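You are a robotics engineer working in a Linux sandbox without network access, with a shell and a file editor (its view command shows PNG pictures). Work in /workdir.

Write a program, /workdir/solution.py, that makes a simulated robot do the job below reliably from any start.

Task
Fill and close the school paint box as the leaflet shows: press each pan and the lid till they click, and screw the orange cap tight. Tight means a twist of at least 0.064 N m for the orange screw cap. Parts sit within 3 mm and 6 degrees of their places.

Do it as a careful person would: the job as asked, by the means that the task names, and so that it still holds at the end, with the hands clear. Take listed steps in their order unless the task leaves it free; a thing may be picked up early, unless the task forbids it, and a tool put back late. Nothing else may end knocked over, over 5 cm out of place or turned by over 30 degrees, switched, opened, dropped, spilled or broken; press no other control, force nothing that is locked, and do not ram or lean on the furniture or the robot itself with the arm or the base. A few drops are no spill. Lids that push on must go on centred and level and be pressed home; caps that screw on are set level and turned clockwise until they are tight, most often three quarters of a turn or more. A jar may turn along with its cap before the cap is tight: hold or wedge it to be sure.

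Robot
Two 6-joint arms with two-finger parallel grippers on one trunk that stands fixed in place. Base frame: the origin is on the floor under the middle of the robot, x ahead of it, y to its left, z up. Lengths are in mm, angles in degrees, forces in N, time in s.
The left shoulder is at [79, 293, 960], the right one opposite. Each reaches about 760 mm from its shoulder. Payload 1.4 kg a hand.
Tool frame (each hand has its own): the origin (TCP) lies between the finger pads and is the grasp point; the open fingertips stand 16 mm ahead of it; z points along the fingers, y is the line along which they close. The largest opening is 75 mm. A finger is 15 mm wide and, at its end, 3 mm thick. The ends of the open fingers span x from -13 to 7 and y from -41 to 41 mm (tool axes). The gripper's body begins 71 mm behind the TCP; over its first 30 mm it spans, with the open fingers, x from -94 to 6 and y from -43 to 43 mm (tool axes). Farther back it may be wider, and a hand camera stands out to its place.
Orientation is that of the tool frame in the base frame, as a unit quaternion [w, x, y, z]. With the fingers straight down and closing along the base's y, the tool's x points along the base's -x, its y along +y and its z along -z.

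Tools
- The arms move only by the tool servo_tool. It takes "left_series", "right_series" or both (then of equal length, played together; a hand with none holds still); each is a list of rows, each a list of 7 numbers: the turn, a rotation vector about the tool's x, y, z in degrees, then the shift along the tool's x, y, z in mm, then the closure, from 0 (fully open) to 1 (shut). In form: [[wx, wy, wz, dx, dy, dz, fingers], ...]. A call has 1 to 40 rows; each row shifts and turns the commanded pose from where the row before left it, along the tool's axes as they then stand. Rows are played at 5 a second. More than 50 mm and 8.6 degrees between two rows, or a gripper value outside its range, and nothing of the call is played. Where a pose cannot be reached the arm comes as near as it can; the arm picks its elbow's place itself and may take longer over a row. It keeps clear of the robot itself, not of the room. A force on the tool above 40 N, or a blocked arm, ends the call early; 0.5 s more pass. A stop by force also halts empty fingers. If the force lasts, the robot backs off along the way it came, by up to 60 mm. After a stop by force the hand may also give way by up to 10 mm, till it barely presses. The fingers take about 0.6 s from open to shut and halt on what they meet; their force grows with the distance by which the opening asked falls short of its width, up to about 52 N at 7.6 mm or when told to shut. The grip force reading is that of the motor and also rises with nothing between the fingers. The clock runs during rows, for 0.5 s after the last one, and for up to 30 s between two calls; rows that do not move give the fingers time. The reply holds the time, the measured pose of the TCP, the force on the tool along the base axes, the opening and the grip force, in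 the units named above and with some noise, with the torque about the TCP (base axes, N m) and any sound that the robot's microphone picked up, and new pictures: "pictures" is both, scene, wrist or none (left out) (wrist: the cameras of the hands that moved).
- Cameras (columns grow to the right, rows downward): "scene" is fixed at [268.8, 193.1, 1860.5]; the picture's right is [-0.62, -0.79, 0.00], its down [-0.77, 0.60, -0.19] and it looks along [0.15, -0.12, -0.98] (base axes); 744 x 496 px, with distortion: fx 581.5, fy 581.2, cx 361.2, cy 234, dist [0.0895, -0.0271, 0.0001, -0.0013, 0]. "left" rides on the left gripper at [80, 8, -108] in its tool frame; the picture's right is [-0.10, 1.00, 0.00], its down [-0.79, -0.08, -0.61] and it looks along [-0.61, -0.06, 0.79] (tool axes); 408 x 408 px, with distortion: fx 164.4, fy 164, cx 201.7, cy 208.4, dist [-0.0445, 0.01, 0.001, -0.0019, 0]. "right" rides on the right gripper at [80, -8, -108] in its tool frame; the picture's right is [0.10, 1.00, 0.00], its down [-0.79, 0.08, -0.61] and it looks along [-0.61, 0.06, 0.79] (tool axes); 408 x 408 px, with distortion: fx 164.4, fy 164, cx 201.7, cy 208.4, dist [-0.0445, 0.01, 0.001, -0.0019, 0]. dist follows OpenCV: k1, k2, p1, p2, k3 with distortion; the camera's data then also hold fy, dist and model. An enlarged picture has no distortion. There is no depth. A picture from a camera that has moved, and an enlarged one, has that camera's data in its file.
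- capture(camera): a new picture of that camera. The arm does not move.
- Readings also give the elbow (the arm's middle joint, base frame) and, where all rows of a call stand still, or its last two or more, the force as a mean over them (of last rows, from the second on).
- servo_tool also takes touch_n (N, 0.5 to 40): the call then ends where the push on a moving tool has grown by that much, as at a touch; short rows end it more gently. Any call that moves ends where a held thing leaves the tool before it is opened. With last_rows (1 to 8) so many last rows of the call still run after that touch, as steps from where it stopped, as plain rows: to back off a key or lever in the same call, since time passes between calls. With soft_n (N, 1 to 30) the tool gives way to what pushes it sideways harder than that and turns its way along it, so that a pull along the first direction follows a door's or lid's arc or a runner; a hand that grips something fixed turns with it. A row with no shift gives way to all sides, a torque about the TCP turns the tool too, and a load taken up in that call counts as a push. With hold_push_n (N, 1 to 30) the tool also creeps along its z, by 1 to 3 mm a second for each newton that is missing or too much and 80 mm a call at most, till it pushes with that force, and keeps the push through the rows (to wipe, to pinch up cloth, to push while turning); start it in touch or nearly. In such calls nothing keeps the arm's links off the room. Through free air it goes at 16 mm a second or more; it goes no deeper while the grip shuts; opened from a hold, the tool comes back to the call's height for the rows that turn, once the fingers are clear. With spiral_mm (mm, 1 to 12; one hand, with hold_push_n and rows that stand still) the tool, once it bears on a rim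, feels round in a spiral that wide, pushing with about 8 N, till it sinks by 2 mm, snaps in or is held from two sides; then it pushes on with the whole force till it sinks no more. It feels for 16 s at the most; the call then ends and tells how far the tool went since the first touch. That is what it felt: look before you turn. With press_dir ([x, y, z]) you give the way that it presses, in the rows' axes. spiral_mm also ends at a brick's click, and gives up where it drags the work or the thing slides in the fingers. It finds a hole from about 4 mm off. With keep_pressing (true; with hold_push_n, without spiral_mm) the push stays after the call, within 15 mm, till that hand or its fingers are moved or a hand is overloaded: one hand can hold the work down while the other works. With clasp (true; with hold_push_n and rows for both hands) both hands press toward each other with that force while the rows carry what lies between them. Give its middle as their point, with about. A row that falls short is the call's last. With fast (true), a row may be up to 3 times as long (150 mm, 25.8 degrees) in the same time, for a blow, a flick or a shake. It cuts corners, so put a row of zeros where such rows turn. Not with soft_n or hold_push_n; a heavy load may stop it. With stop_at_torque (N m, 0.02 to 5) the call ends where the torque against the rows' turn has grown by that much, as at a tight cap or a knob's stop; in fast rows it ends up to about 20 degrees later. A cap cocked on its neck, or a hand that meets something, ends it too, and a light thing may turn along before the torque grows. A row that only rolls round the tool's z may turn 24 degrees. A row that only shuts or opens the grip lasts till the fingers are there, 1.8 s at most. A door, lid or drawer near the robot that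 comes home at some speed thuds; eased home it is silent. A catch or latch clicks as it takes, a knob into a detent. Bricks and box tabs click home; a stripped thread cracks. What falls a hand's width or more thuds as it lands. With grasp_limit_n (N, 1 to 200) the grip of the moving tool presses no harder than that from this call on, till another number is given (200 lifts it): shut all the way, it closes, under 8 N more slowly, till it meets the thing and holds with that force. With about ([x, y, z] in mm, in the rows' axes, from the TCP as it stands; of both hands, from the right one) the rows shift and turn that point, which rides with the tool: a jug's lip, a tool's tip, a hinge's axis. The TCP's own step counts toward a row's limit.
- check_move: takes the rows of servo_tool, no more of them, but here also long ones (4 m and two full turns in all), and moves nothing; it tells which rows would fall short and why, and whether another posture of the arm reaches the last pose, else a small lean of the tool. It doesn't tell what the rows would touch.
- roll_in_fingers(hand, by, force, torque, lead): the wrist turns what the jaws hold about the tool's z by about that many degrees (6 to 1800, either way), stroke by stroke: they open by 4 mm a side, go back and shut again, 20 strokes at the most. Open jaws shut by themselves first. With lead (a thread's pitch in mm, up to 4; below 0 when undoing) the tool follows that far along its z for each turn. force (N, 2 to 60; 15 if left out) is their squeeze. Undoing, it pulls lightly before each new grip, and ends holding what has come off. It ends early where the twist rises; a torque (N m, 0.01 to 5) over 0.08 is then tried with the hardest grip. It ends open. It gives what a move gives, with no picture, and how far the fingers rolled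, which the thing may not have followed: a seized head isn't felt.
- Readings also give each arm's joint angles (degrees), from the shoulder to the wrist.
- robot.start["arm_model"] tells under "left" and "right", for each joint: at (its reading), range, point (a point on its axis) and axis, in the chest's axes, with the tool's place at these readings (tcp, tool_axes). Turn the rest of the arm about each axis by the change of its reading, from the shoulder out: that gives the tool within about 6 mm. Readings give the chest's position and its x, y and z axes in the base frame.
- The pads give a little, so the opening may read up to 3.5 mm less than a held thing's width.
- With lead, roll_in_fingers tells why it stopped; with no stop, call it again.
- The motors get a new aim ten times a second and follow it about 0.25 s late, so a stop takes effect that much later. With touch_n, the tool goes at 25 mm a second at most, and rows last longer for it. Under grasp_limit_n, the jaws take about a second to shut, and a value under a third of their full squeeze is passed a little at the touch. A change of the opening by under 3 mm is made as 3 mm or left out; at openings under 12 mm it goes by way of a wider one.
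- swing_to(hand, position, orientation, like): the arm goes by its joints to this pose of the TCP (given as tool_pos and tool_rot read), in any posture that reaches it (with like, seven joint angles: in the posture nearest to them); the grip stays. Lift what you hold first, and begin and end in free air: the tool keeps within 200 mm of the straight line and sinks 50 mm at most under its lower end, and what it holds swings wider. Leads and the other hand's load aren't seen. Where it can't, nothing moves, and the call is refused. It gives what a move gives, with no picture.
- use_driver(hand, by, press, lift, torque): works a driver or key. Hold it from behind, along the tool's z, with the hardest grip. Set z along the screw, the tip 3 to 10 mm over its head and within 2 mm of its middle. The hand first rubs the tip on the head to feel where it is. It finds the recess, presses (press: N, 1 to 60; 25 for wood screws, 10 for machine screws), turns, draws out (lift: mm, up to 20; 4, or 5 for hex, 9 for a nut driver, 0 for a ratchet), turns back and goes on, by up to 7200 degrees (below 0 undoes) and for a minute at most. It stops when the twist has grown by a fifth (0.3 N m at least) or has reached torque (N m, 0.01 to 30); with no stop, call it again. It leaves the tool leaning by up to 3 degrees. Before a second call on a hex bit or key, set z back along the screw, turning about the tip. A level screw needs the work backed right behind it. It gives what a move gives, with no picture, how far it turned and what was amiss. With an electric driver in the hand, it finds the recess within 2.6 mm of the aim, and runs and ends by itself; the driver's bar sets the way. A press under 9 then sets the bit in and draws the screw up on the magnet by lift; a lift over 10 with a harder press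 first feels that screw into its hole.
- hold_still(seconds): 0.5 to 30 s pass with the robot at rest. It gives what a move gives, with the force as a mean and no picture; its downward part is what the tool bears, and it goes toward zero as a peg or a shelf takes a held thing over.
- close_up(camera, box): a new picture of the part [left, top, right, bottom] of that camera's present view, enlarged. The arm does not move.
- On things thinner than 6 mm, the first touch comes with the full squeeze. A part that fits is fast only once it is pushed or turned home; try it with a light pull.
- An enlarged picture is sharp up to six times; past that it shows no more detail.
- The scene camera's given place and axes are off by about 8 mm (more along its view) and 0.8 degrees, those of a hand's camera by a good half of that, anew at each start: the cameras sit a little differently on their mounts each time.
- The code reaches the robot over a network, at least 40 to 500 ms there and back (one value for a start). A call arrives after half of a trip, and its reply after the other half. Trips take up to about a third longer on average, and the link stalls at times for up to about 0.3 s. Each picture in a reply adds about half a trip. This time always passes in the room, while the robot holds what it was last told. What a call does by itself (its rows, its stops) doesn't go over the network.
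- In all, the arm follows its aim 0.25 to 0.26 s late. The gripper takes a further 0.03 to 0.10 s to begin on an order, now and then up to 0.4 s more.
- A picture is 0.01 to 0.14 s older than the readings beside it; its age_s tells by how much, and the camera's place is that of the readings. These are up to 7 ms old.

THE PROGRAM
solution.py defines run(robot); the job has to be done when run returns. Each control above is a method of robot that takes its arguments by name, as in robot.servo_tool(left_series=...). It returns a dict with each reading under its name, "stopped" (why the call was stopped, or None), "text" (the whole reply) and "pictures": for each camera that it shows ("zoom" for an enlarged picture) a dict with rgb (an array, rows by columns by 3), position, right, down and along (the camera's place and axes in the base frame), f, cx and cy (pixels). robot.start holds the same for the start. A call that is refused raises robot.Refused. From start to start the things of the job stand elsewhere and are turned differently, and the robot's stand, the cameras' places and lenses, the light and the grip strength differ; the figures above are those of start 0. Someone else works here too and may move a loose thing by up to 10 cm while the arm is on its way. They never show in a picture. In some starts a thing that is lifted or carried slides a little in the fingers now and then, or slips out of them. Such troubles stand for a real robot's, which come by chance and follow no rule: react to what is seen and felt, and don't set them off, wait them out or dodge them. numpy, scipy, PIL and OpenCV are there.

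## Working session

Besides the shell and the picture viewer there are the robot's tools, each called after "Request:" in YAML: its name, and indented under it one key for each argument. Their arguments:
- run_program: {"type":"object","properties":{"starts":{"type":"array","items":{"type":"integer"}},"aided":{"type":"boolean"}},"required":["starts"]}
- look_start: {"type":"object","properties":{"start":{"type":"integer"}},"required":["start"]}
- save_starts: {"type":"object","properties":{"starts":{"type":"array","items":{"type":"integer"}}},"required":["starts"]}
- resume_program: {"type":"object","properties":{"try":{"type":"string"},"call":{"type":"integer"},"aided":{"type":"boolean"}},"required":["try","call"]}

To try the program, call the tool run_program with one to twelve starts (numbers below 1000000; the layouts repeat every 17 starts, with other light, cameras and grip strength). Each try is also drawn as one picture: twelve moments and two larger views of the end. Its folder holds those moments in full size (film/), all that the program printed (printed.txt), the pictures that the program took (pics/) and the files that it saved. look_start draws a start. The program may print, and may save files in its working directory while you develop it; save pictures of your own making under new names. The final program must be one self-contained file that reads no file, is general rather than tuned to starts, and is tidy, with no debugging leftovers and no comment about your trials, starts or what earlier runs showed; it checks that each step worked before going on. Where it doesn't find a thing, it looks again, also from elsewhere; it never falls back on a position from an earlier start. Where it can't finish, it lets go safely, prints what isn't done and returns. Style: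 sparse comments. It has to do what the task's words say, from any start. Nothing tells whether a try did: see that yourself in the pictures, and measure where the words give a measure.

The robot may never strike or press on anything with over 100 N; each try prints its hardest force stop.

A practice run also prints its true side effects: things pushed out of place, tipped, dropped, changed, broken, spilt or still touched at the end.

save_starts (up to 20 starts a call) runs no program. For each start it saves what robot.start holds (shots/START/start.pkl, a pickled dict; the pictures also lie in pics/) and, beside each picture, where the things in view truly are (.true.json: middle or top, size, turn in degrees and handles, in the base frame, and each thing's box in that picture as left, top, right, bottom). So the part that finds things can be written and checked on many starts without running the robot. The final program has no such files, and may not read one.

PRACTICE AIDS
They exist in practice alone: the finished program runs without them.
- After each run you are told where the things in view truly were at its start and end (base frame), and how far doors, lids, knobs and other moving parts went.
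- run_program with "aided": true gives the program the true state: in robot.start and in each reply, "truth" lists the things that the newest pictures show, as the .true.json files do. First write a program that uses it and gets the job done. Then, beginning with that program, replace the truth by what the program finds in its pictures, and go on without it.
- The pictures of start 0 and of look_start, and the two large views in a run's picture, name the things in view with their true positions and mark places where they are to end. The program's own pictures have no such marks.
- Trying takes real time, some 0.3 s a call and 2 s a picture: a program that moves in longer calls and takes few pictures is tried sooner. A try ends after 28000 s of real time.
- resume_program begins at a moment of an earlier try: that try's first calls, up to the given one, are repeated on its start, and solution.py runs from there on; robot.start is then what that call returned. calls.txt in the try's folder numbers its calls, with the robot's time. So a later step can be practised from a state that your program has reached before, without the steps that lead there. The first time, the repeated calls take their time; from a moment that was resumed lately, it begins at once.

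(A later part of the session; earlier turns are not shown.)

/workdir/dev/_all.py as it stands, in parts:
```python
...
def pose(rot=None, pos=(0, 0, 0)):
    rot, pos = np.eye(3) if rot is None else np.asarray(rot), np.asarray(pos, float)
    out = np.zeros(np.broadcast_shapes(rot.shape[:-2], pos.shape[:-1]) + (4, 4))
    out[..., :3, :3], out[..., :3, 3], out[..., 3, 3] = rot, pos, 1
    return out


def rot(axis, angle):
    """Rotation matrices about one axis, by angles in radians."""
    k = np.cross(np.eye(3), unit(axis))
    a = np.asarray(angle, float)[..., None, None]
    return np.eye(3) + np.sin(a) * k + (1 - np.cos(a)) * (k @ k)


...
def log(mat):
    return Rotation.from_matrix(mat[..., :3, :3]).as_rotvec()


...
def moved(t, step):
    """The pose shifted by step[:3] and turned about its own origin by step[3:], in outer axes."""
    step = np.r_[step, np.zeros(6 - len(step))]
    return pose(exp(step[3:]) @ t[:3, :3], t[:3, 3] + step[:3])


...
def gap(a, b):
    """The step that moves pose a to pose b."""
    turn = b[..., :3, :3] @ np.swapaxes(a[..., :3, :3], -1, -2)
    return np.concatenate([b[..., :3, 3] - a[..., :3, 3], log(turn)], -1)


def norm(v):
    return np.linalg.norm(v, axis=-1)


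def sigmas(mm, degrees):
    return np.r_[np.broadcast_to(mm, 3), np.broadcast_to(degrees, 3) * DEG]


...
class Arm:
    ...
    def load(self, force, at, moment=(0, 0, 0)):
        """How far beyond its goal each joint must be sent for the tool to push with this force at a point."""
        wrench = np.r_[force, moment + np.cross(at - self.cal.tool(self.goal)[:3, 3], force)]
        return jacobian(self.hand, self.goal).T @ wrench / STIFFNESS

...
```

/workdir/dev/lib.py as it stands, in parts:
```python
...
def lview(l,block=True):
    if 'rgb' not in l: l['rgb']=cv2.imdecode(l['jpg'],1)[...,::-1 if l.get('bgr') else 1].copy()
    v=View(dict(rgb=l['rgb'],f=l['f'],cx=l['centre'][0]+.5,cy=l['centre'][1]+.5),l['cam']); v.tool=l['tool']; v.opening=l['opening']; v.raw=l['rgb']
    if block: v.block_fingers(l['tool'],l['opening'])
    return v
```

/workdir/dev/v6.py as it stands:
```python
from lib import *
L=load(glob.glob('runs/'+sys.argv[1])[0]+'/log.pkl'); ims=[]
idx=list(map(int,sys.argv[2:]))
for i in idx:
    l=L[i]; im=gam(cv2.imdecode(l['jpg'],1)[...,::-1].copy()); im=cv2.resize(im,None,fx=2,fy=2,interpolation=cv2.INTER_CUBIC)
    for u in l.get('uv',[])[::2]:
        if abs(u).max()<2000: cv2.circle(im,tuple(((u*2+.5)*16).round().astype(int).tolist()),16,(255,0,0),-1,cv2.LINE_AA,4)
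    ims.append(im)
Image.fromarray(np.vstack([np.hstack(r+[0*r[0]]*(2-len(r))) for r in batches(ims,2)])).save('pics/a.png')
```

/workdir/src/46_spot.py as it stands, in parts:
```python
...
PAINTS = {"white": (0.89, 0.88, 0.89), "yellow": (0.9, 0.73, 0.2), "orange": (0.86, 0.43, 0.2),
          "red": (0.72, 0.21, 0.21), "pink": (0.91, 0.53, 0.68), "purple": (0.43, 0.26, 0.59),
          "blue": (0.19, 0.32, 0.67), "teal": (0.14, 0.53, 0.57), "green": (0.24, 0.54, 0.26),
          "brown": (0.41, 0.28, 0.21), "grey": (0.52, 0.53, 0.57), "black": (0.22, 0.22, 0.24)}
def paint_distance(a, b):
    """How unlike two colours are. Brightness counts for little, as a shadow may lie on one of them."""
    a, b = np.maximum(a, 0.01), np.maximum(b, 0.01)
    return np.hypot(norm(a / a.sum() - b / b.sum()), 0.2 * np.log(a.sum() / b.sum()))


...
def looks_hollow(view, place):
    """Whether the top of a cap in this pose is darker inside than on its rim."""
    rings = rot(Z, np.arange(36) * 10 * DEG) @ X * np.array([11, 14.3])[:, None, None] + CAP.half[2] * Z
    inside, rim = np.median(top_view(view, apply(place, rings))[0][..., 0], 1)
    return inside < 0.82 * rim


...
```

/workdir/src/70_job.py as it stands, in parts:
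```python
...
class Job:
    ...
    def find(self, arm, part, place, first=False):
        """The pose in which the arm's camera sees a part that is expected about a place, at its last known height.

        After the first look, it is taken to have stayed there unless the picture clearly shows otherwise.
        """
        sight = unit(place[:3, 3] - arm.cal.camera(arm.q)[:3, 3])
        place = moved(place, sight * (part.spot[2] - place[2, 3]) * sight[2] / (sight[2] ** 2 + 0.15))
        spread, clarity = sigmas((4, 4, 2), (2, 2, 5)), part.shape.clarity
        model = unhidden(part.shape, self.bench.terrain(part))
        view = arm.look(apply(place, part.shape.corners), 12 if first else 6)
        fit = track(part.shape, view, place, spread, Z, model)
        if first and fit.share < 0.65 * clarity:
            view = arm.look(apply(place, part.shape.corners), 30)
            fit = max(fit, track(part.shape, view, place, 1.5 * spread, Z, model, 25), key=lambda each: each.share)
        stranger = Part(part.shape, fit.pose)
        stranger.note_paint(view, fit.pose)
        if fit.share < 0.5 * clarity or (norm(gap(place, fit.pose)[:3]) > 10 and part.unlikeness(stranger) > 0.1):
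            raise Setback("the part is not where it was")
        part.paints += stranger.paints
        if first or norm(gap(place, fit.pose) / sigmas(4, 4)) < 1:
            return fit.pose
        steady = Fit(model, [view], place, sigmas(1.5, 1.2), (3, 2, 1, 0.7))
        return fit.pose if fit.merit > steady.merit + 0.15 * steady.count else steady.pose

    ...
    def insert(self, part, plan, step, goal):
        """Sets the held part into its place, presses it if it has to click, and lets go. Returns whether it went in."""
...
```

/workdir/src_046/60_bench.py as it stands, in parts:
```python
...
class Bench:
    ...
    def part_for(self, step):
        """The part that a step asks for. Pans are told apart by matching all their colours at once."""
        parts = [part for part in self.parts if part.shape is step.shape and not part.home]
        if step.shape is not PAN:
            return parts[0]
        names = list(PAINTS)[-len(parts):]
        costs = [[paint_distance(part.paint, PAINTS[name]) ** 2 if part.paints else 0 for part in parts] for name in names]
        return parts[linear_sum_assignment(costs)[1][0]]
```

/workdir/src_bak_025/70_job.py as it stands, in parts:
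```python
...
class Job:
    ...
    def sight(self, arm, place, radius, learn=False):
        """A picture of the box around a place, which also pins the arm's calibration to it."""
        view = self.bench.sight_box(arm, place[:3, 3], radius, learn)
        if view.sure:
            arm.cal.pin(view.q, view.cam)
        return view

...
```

```bash
cd /workdir && python - <<'E'
import glob,json
for s in range(17):
    fs=glob.glob(f'shots/{s}/pics/*scene*.true.json')
    if not fs: print(s,'none'); continue
    d=json.load(open(fs[0]))
    d=d if isinstance(d,list) else d.get('things',d)
    if s==0: print([t['name'] for t in d])
    b=[t for t in d if 'box' in t['name'] and 'lid' not in t['name']]
    l=[t for t in d if 'leaf' in t['name'] or 'stand' in t['name']]
    print(s,[{k:v for k,v in t.items() if k not in('box',)} for t in b+l])
E
python dev/v6.py 047_start292 70 71 72 73
```

```text
['paint brush', 'yellow dabber', 'green eraser', 'square water well', 'white paint pan', 'yellow paint pan', 'orange paint pan', 'red paint pan', 'pink paint pan', 'purple paint pan', 'blue paint pan', 'teal paint pan', 'green paint pan', 'brown paint pan', 'grey paint pan', 'black paint pan']
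0 []
1 []
2 []
3 []
4 []
5 []
6 []
7 []
8 []
9 []
10 []
11 []
12 []
13 []
14 []
15 []
16 []
```

View /workdir/pics/a.png

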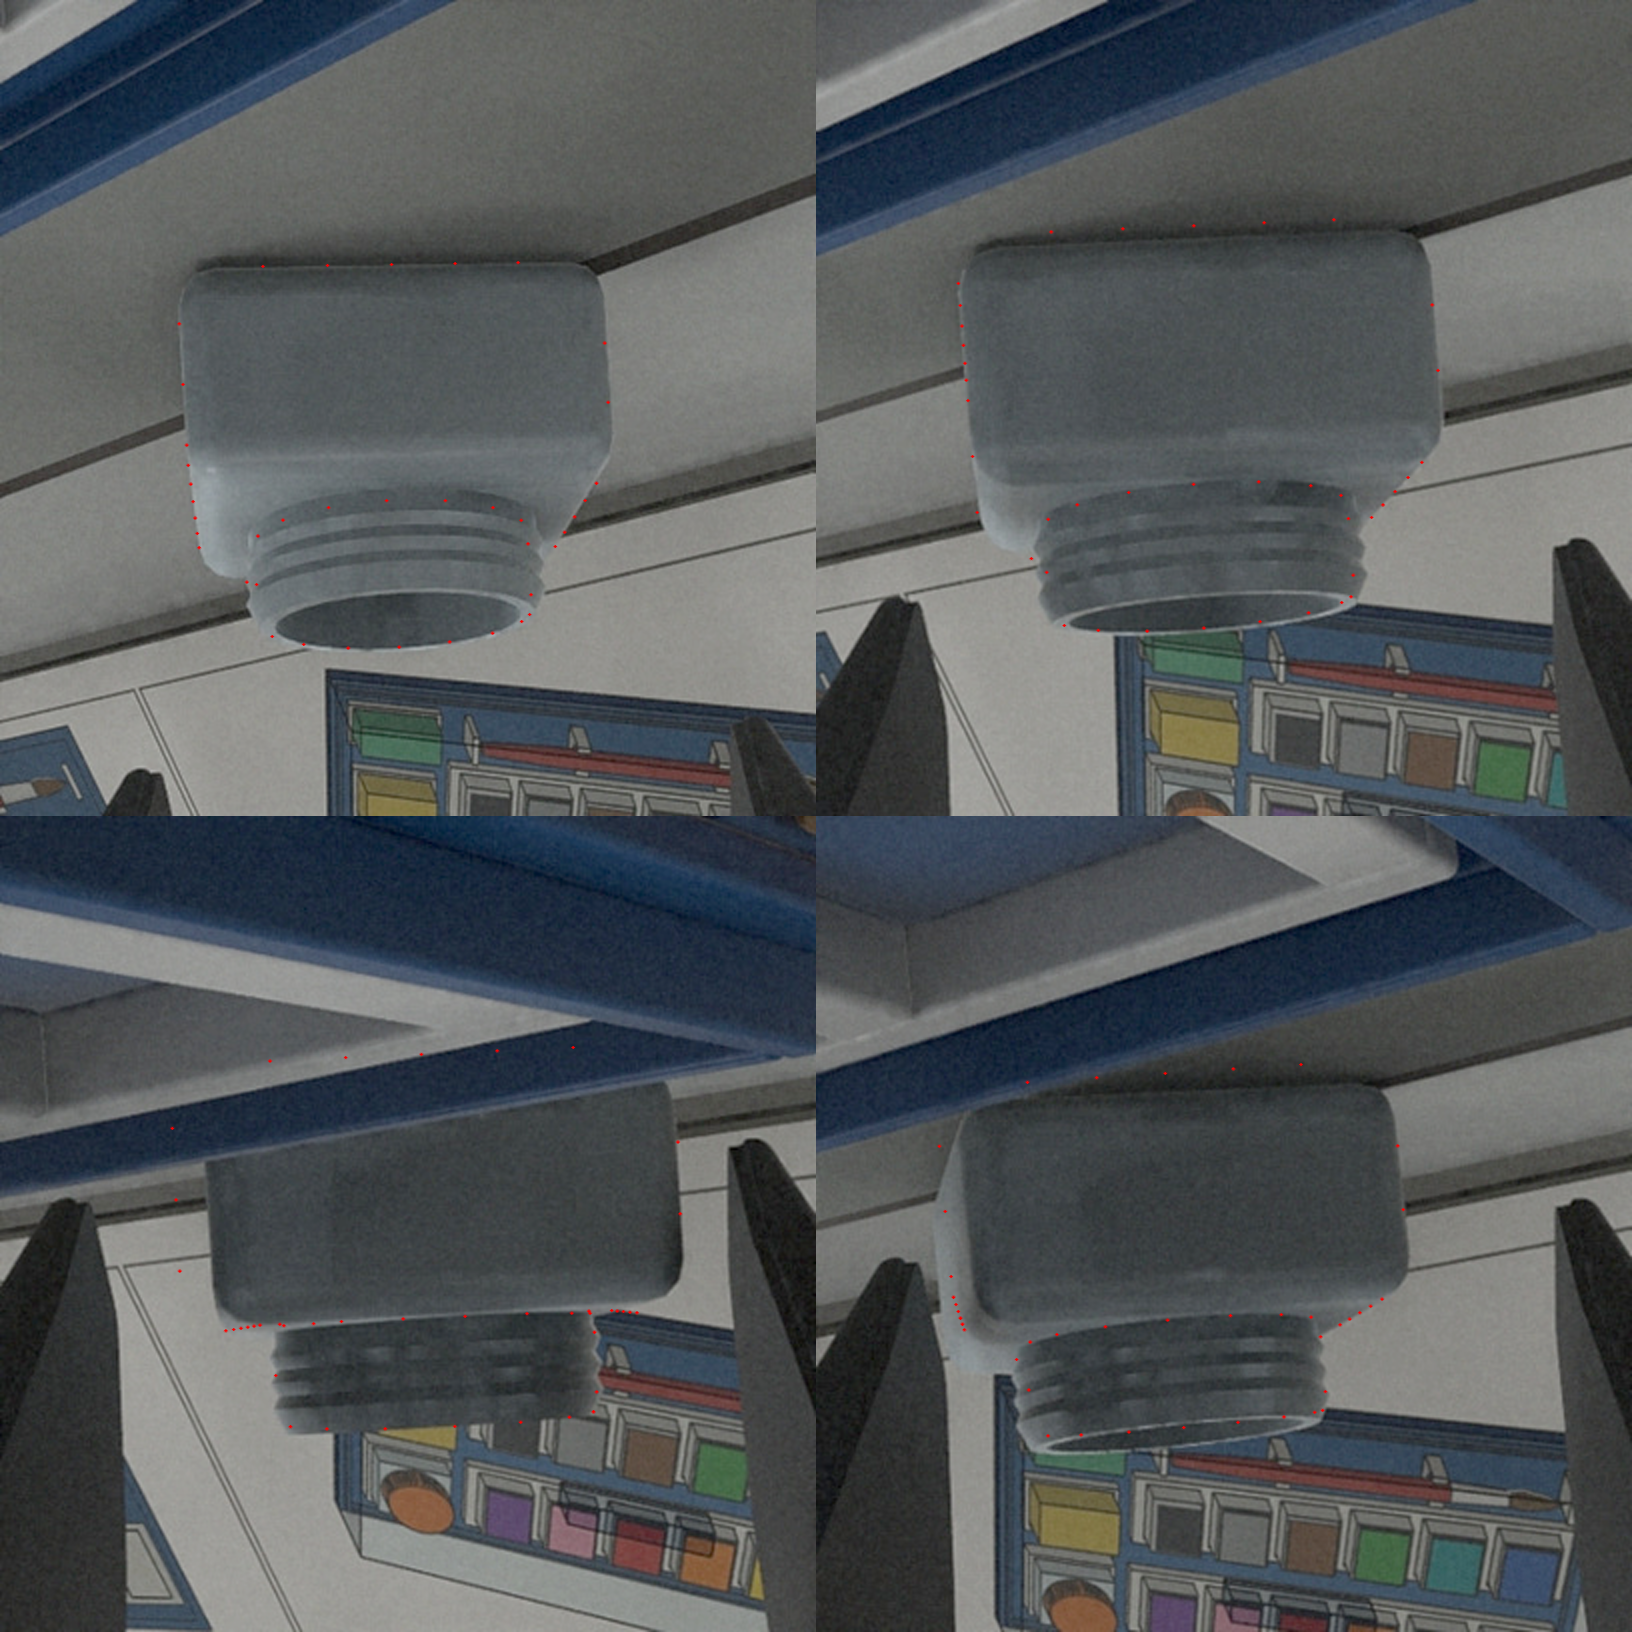

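```bash
cd /workdir && cat > /tmp/e.py <<'E'
import sys
sys.path.insert(0,'dev'); from ed import *
sub('src/70_job.py','''        if first or norm(gap(place, fit.pose) / sigmas(4, 4)) < 1:
''','''        if not first and sight[2] > -0.3:  # a flat view shows in which direction the part lies, but hardly how far off
            return moved(place, np.cross(sight, np.cross(gap(place, fit.pose)[:3], sight)))
        if first or norm(gap(place, fit.pose) / sigmas(4, 4)) < 1:
''')
E
python /tmp/e.py; grep -n "=====\|\*\*" runs/047_start291/trace.txt | sed -n 1,60p
```

```text
38:[224|69] ===== white pan cpu 21 [184, 171]
78:[308|90] ===== yellow pan cpu 24 [184, 172]
122:[405|114] ===== orange pan cpu 27 [184, 173]
135:[446|121] ** SETBACK orange pan the part is not where it was take transfer advance
175:[523|146] **  poke orange pan
180:[540|147] ===== red pan cpu 33 [184, 176]
224:[635|170] ===== pink pan cpu 36 [184, 177]
340:[798|242] **  inserted pink pan False [  58.  -342.8   -4.3    0.    -0.1   38.3]
384:[885|266] ===== purple pan cpu 49 [184, 180]
406:[946|278] ** SETBACK purple pan something holds the arm up bring _drop insert
439:[995|296] ===== blue pan cpu 53 [184, 182]
458:[1044|307] **  inserted blue pan False [-107.  -189.3   -3.5    0.2    0.5  -29.9]
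486:[1106|322] ===== teal pan cpu 56 [188, 183]
525:[1199|344] ===== green pan cpu 58 [189, 186]
541:[1254|353] ** TEST DROP green pan 0.8 [-35.6  13.4  39.5]
542:[1259|353] ** SETBACK green pan test drop insert transfer advance
576:[1326|374] **  poke green pan
579:[1341|375] ** SETBACK green pan the part does not click advance persist fit_in
586:[1352|381] **  poke green pan
589:[1372|382] ** SETBACK green pan the part does not click advance persist fit_in
596:[1383|388] **  poke green pan
598:[1399|389] **   !! left ['follow', 'press', 'poke'] ['stops so far: 8, the hardest at 40 N', 'stopped in row 3 (left hand): the force on the tool passed its limit at 40 N (the readings are from after the stop); the commanded pose is now the measured one']
600:[1402|389] ** SETBACK green pan the part does not click advance persist fit_in
621:[1431|399] ** SETBACK green pan the part is not where it was take transfer advance
637:[1442|405] **  poke green pan
640:[1464|406] ** SETBACK green pan the part does not click advance persist fit_in
647:[1474|412] **  poke green pan
650:[1494|413] ** SETBACK green pan the part does not click advance persist fit_in
657:[1505|419] **  poke green pan
659:[1522|420] **   !! left ['follow', 'press', 'poke'] ['stops so far: 9, the hardest at 40 N', 'stopped in row 2 (left hand): the force on the tool passed its limit at 40 N (the readings are from after the stop); the commanded pose is now the measured one']
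661:[1524|420] ** SETBACK green pan the part does not click advance persist fit_in
668:[1536|426] ** SETBACK green pan no hand can take the part to its place take transfer advance
675:[1549|432] **  poke green pan
678:[1566|433] ** SETBACK green pan the part does not click advance persist fit_in
685:[1577|439] **  poke green pan
688:[1597|440] ** SETBACK green pan the part does not click advance persist fit_in
695:[1608|446] **  poke green pan
698:[1628|447] ** SETBACK green pan the part does not click advance persist fit_in
705:[1639|453] ** SETBACK green pan no hand can take the part to its place take transfer advance
712:[1652|459] **  poke green pan
715:[1669|460] ** SETBACK green pan the part does not click advance persist fit_in
722:[1680|466] **  poke green pan
724:[1696|467] **   !! left ['follow', 'press', 'poke'] ['stops so far: 10, the hardest at 40 N', 'stopped in row 3 (left hand): the force on the tool passed its limit at 40 N (the readings are from after the stop); the commanded pose is now the measured one']
726:[1699|467] ** SETBACK green pan the part does not click advance persist fit_in
733:[1711|473] **  poke green pan
736:[1731|474] ** SETBACK green pan the part does not click advance persist fit_in
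743:[1743|480] ** SETBACK green pan no hand can take the part to its place take transfer advance
750:[1759|486] **  poke green pan
753:[1777|487] ** SETBACK green pan the part does not click advance persist fit_in
```

```bash
cd /workdir && sed -n 541,580p runs/047_start291/trace.txt | grep -v 'box [lr] \|hold \|slid'; sed -n 22,37p runs/047_start291/trace.txt; sed -n 114,135p runs/047_start291/trace.txt| grep -v 'box [lr] \|hold \|slid'; sed -n 135,150p runs/047_start291/trace.txt| grep -v 'box [lr] \|hold \|slid'; grep -n "taken" runs/047_start291/trace.txt; python dev/v6.py 047_start291 355 357 359 361
```

```text
[1254|353] ** TEST DROP green pan 0.8 [-35.6  13.4  39.5]
[1259|353] ** SETBACK green pan test drop insert transfer advance
[1259|353]   let_go 20 [-1.2  1.2 -0.3] [ 0. -4. -3.] at [-44.1  13.7  70.2] yaw -15 w 0.0
[1262|353]  look_again pan [-38.8  12.3  55.2]
[1267|357]   identify [-38.8  12.3  18. ] ('pan', 0.74, array([-55.5,  16.7,  17.5]), 12)
[1267|357] plan left at [-187.5 -250.8   -4.4] w 22.0 tilt 37 cost 7.2 g [ 0.   7.  15.5] askew 0 margin 11
[1272|358]    track find<take 0.97 76 [-3.1 -0.3  2.4 -0.2 -0.1 -0.4] open 35.6
[1277|359]    track find<take 0.77 76 [-2.4  2.1  1.7 -0.1  0.1 -0.1] open 35.6
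[1282|360]    track find<take 0.75 76 [-1.   3.4  1.3  0.6 -1.1  0.6] open 35.6
[1286|361]    track find<take 0.72 76 [-1.4  3.6  1.5 -0.2  0.6 -0.1] open 35.6
[1289|362]  taken 20.8 paint [58. 59. 62.]
[1289|362]  bring _drop [-14.   40.   41.5] tilt 38 up [0. 0. 1.]
[1299|366]   offset line_up [-0.2  0.8  0.9  0.2  0.4 -0.3] F [-1.4  0.8 -0.1]
[1302|368]   offset line_up [ 0.8  2.  -0.3  0.  -0.4  0.1] F [-1.  1.  0.]
[1305|370]   offset line_up [ 0.8  1.7 -0.2  0.1  0.1  0.3] F [-1.8 -0.1  0.3]
[1308|372]   offset line_up [-0.7  1.4 -1.3  0.2  0.2  0.1] F [0.2 0.1 0.3]
[1314|374]   offset feel_in [-0.5 -0.6 -0.2  0.  -0.   0.1] F [-1.5 -0.2  1.2]
[1320|374]   pressed clicks 8 [-12.6   2.6  26.3] [-19. -30.  10.]
[1320|374]   let_go 32.0 [-12.6   2.6  26.3] [-19. -30.  10.] at [-18.9  42.1  27.4] yaw 0 w 20.8
[1326|374]  inserted green pan True [0. 0. 0. 0. 0. 0.]
[1326|374] **  poke green pan
[1338|375]   pressed clicks 8 [-9.6  4.3 27.5] [ -6. -29.  -3.]
[1341|375] ** SETBACK green pan the part does not click advance persist fit_in
[1342|375]  look_again pan [-14.   40.   12.5]
[126|39]   identify [  71.2 -428.8    5. ] ('pan', 0.97, array([  74.4, -426.8,    2.4]), 30)
[133|41]   identify [-126.2 -423.8    5. ] ('pan', 0.94, array([-126.3, -422.3,    4.3]), 37)
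[138|43]   identify [ -11.2 -413.8    5. ] ('pan', 0.82, array([ -10.2, -412.3,    8.4]), 0)
[143|45]   identify [  98.8 -361.2    5. ] ('pan', 0.97, array([  95.5, -362.7,    7.4]), 0)
[149|47]   identify [-183.8 -348.8    5. ] ('pan', 0.97, array([-184.5, -347.3,   -4.5]), 1)
[156|49]   identify [   3.8 -335.     5. ] ('pan', 0.99, array([   3.8, -333.7,    8. ]), 0)
[162|51]   identify [-137.5 -293.8    5. ] ('pan', 0.98, array([-137.8, -293.7,    8.5]), 1)
[168|53]   identify [ -68.8 -265.     5. ] ('pan', 0.91, array([ -69.3, -264.1,    8.3]), 0)
[173|55]   identify [  97.5 -251.2    5. ] ('pan', 0.97, array([  96.5, -253.2,    7.1]), 1)
[179|57]   identify [-185.  -251.2    5. ] ('pan', 0.98, array([-187.5, -250.8,   -4.4]), 1)
[186|59]   identify [-133.8 -210.     5. ] ('pan', 0.99, array([-134.5, -212. ,    8.3]), 1)
[190|61]   identify [  75.  -181.2    5. ] ('pan', 0.96, array([  73.9, -184.6,    7.3]), 1)
[202|63]   identify [-133.8  -48.8    5. ] ('cap', 0.94, array([-132.4,  -50.2,    6.1]), 1)
[211|65]   identify [-130.   216.2    5. ] ('well', 0.85, array([-131.6,  217.3,   12.9]), 0)
[217|67]   identify [-150.   318.8    5. ] ('eraser', 0.98, array([-151.5,  317.2,    8.1]), 177)
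[224|69]   identify [-73.8 407.5   5. ] ('dabber', 0.9, array([-76.3, 408.1,   9.4]), 175)
[390|112]   offset line_up [-2.2 -0.2 -1.7  0.3  0.4 -0.3] F [-0.2  0.1  1.6]
[396|114]   offset feel_in [-0.3  0.  -1.3 -0.1 -0.   0.2] F [-1.9  0.8  3. ]
[399|114]   !! left ['follow', 'press', 'insert'] ['heard: snap']
[399|114]   pressed clicks 2 [-2.1  0.7 16.7] [-12. -10.  -7.]
[399|114]   let_go 32.0 [-2.1  0.7 16.7] [-12. -10.  -7.] at [31.4 70.  25.8] yaw -1 w 20.9
[405|114]  inserted yellow pan True [0. 0. 0. 0. 0. 0.]
[405|114] ===== orange pan cpu 27 [184, 173]
[405|114] plan right at [  74.4 -426.8    2.4] w 32.0 tilt 52 cost 18.9 g [-8.1 -0.  14.5] askew 0 margin 26
[413|115]    track find<take 0.93 72 [-0.1 -0.6 -0.2 -0.4  0.2 -0.7] open 44.9
[417|116]    track find<take 0.75 72 [ 1.1  1.5  0.  -0.1 -0.2 -0.1] open 44.9
[420|117]    track find<take 0.79 67 [-0.1 -0.2 -0.3 -0.  -0.2 -0.1] open 44.9
[423|118]  taken 30.8 paint [80. 42. 23.]
[423|118]  bring _drop [-123.    -5.    31.5] tilt 45 up [0. 0. 1.]
[432|119]   let_go 48.0 [-0.5 -0.7  1.8] [ 1.  1. -2.] at [-125.4   -7.    21.6] yaw 45 w 30.8
[437|119] plan left at [-120.8   -2.5    7.5] w 22.0 tilt 37 cost 8.5 g [-0.  11.9 14.7] askew 0 margin 54
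[446|120]    track find<take 0.23 76 [ 7.1  4.4  2.7 -2.8  2.7 -2.2] open 35.8
[446|121]    track find<take 0.49 76 [16.1 22.1  1.6  1.7 -1.5  3.7] open 35.8
[446|121] ** SETBACK orange pan the part is not where it was take transfer advance
[446|121] ** SETBACK orange pan the part is not where it was take transfer advance
[448|121]  look_again pan [-120.8   -2.5    7.5]
[452|123]   identify [-120.8   -2.5    6. ] None
[452|123]  scan 1 ['pan']
[464|127]   identify [-100.8   23.8    5. ] ('pan', 0.92, array([-103.4,   21.9,    8.5]), 0)
[464|127] plan left at [-103.4   21.9    8.5] w 22.0 tilt 38 cost 11.4 g [ 0.  11.9 14.7] askew 0 margin 55
[467|128]    track find<take 0.95 76 [ 0.7 -0.2  0.1  0.3  0.6  0.1] open 35.8
[472|129]    track find<take 0.89 76 [-0.3 -0.4  0.2 -0.1  0.1 -0.1] open 35.8
[475|130]    track find<take 0.82 76 [ 0.2 -0.6 -0.2 -0.3  0.5 -0.2] open 35.8
[479|131]    track find<take 0.82 76 [-0.  -0.  -0.  -0.1  0.1  0.1] open 35.8
[482|132]  taken 20.9 paint [93. 52. 29.]
[482|132]  bring _drop [42.  40.  41.5] tilt 37 up [0. 0. 1.]
45:[246|74]  taken 21.2 paint [81. 81. 79.]
58:[286|82]  taken 20.9 paint [85. 86. 87.]
85:[333|95]  taken 30.9 paint [86. 69. 22.]
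98:[372|102]  taken 20.9 paint [98. 81. 24.]
128:[423|118]  taken 30.8 paint [80. 42. 23.]
148:[482|132]  taken 20.9 paint [93. 52. 29.]
187:[566|152]  taken 20.9 paint [76. 19. 20.]
199:[605|160]  taken 20.8 paint [78. 27. 28.]
232:[662|175]  taken 21.1 paint [96. 55. 72.]
353:[844|250]  taken 20.9 paint [100.  58.  76.]
392:[906|271]  taken 20.8 paint [43. 27. 62.]
404:[943|278]  taken 20.8 paint [43. 28. 60.]
445:[1009|300]  taken 31.1 paint [20. 34. 73.]
454:[1042|305]  taken 21.1 paint [20. 33. 66.]
469:[1080|314]  taken 20.9 paint [20. 32. 64.]
492:[1126|326]  taken 31.1 paint [14. 51. 55.]
502:[1164|332]  taken 20.9 paint [19. 52. 55.]
531:[1218|348]  taken 21.1 paint [23. 52. 26.]
540:[1251|353]  taken 20.9 paint [27. 56. 30.]
554:[1289|362]  taken 20.8 paint [58. 59. 62.]
```

View /workdir/pics/a.png

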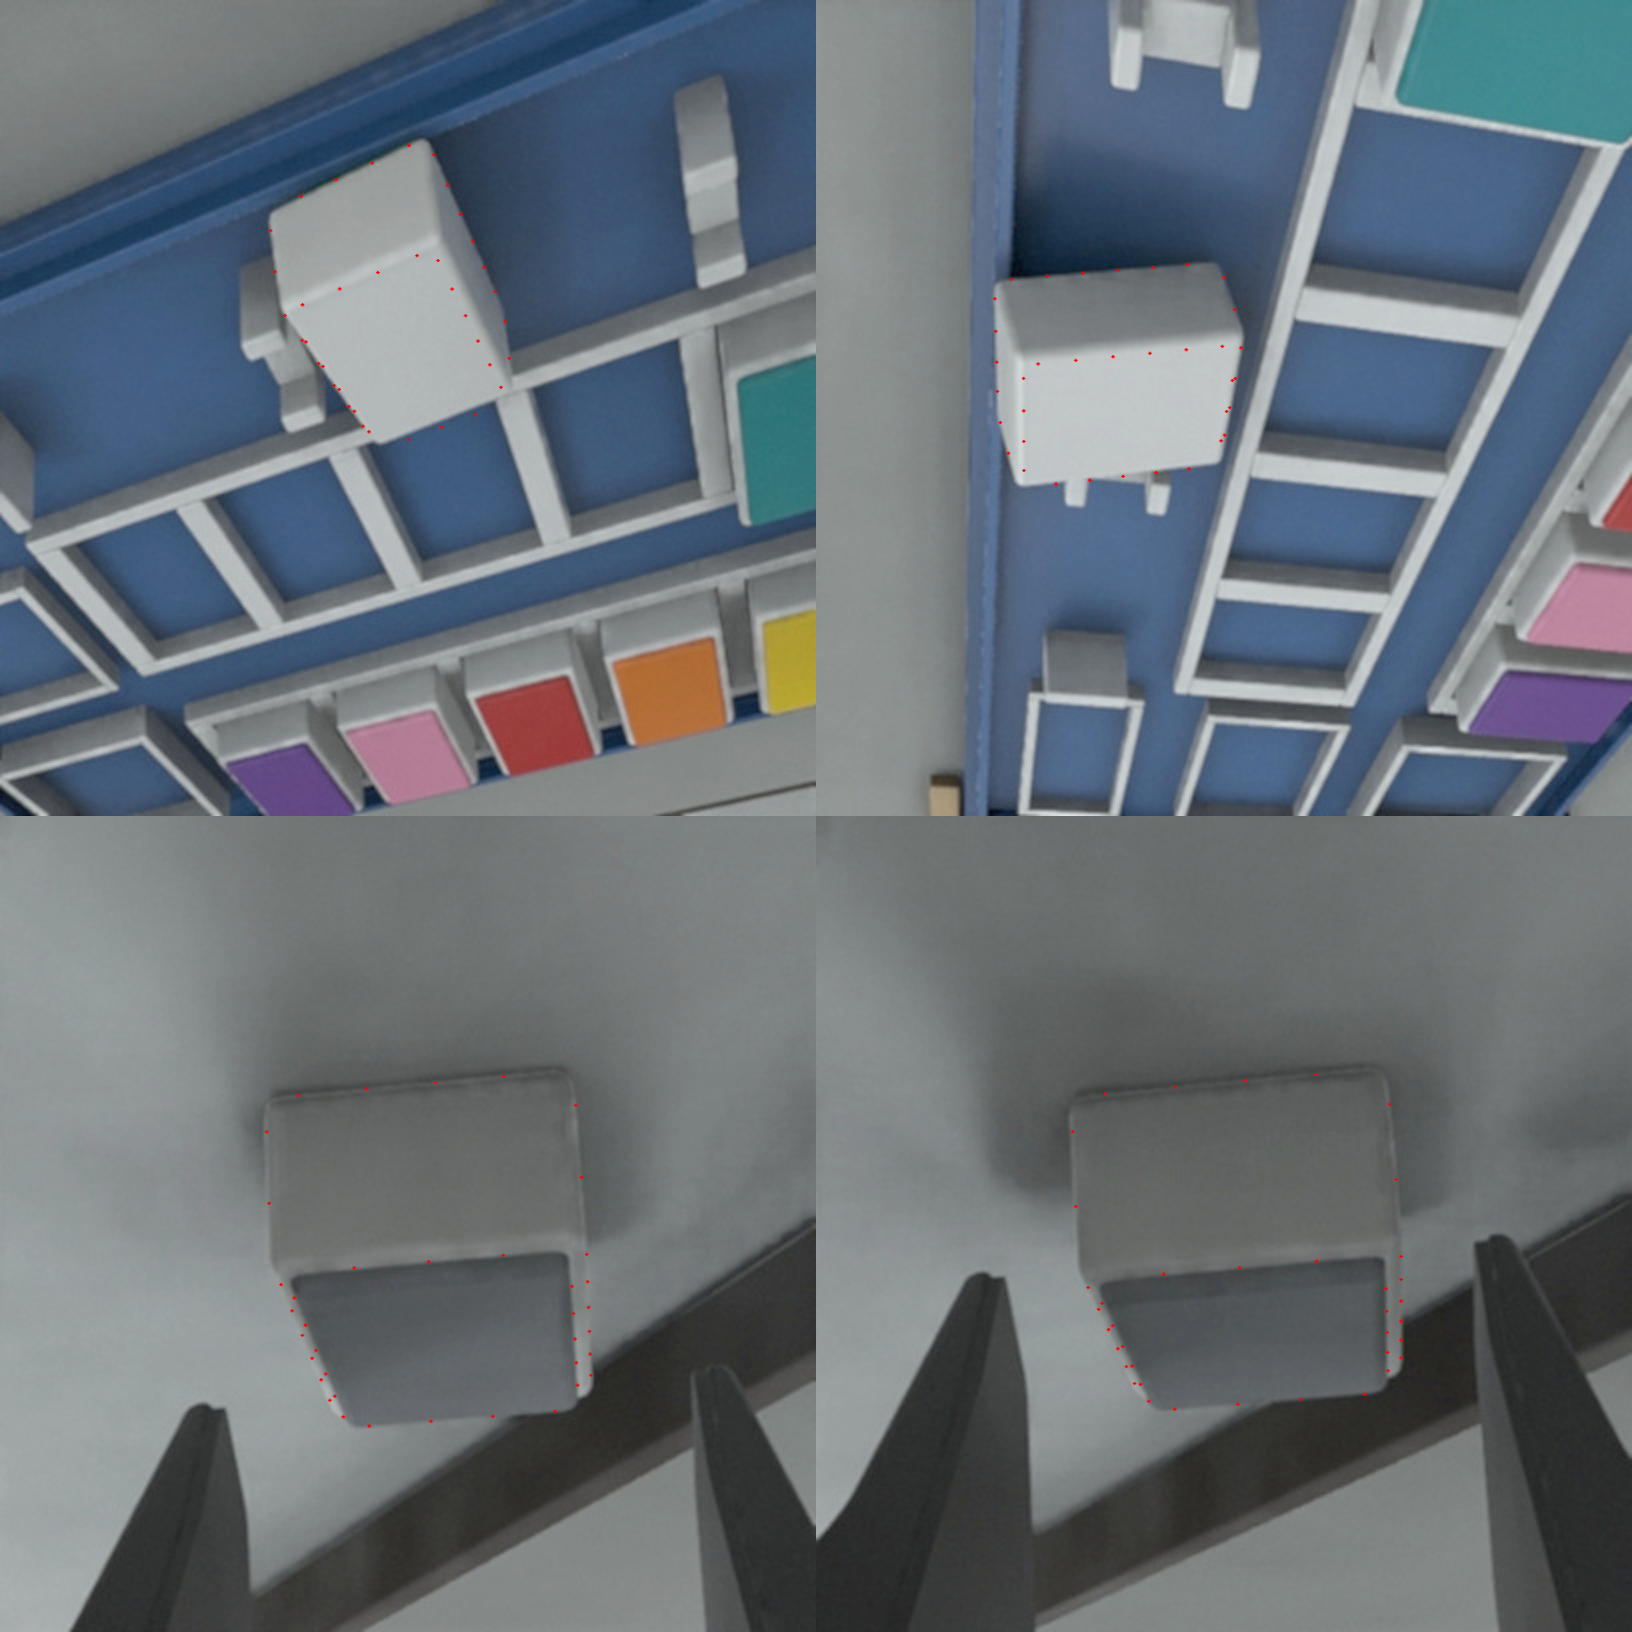

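```bash
cd /workdir && cat > /tmp/e.py <<'E'
import sys
sys.path.insert(0,'dev'); from ed import *
sub('src/60_bench.py','''        costs = [[paint_distance(part.paint, PAINTS[name]) ** 2 if part.paints else 0 for part in parts] for name in names]
''','''        telling = [part for part in parts if part.paints and ("white" in names or not part.looks_white)]
        costs = [[paint_distance(part.paint, PAINTS[name]) ** 2 if part in telling else 0 for part in parts] for name in names]
''')
E
python /tmp/e.py; python dev/build.py dev/dbg.py; timeout 500 python dev/z9.py | tail -1; cat > dev/c2.py <<'E'
from lib import *
for run in ['047_start297','046_start300','046_start307']:
    L=load(f'runs/{run}/log.pkl'); o=[]
    for i,l in enumerate(L):
        if l.get('shape')=='cap' and 'spot' in l:
            T=l['pose']; T=T if T[2,2]>0 else T@pose(rot(X,np.pi))
            o.append(int(looks_hollow(lview(l),T)))
    print(run,o)
E
python dev/c2.py
```

```text
2497 lines
0.511871337890625 5.243428984387085 False [np.True_, np.True_, np.True_, np.True_, np.True_, np.True_, np.True_]
047_start297 [0, 0, 1, 1, 1, 1, 1, 1, 1, 1, 1, 1, 1, 1, 1, 1, 1, 1, 1, 1, 1, 1, 1, 1, 1, 1, 1, 1, 1, 1, 1, 1, 1, 1, 1, 1]
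046_start300 [0, 0]
046_start307 [0, 0]
```

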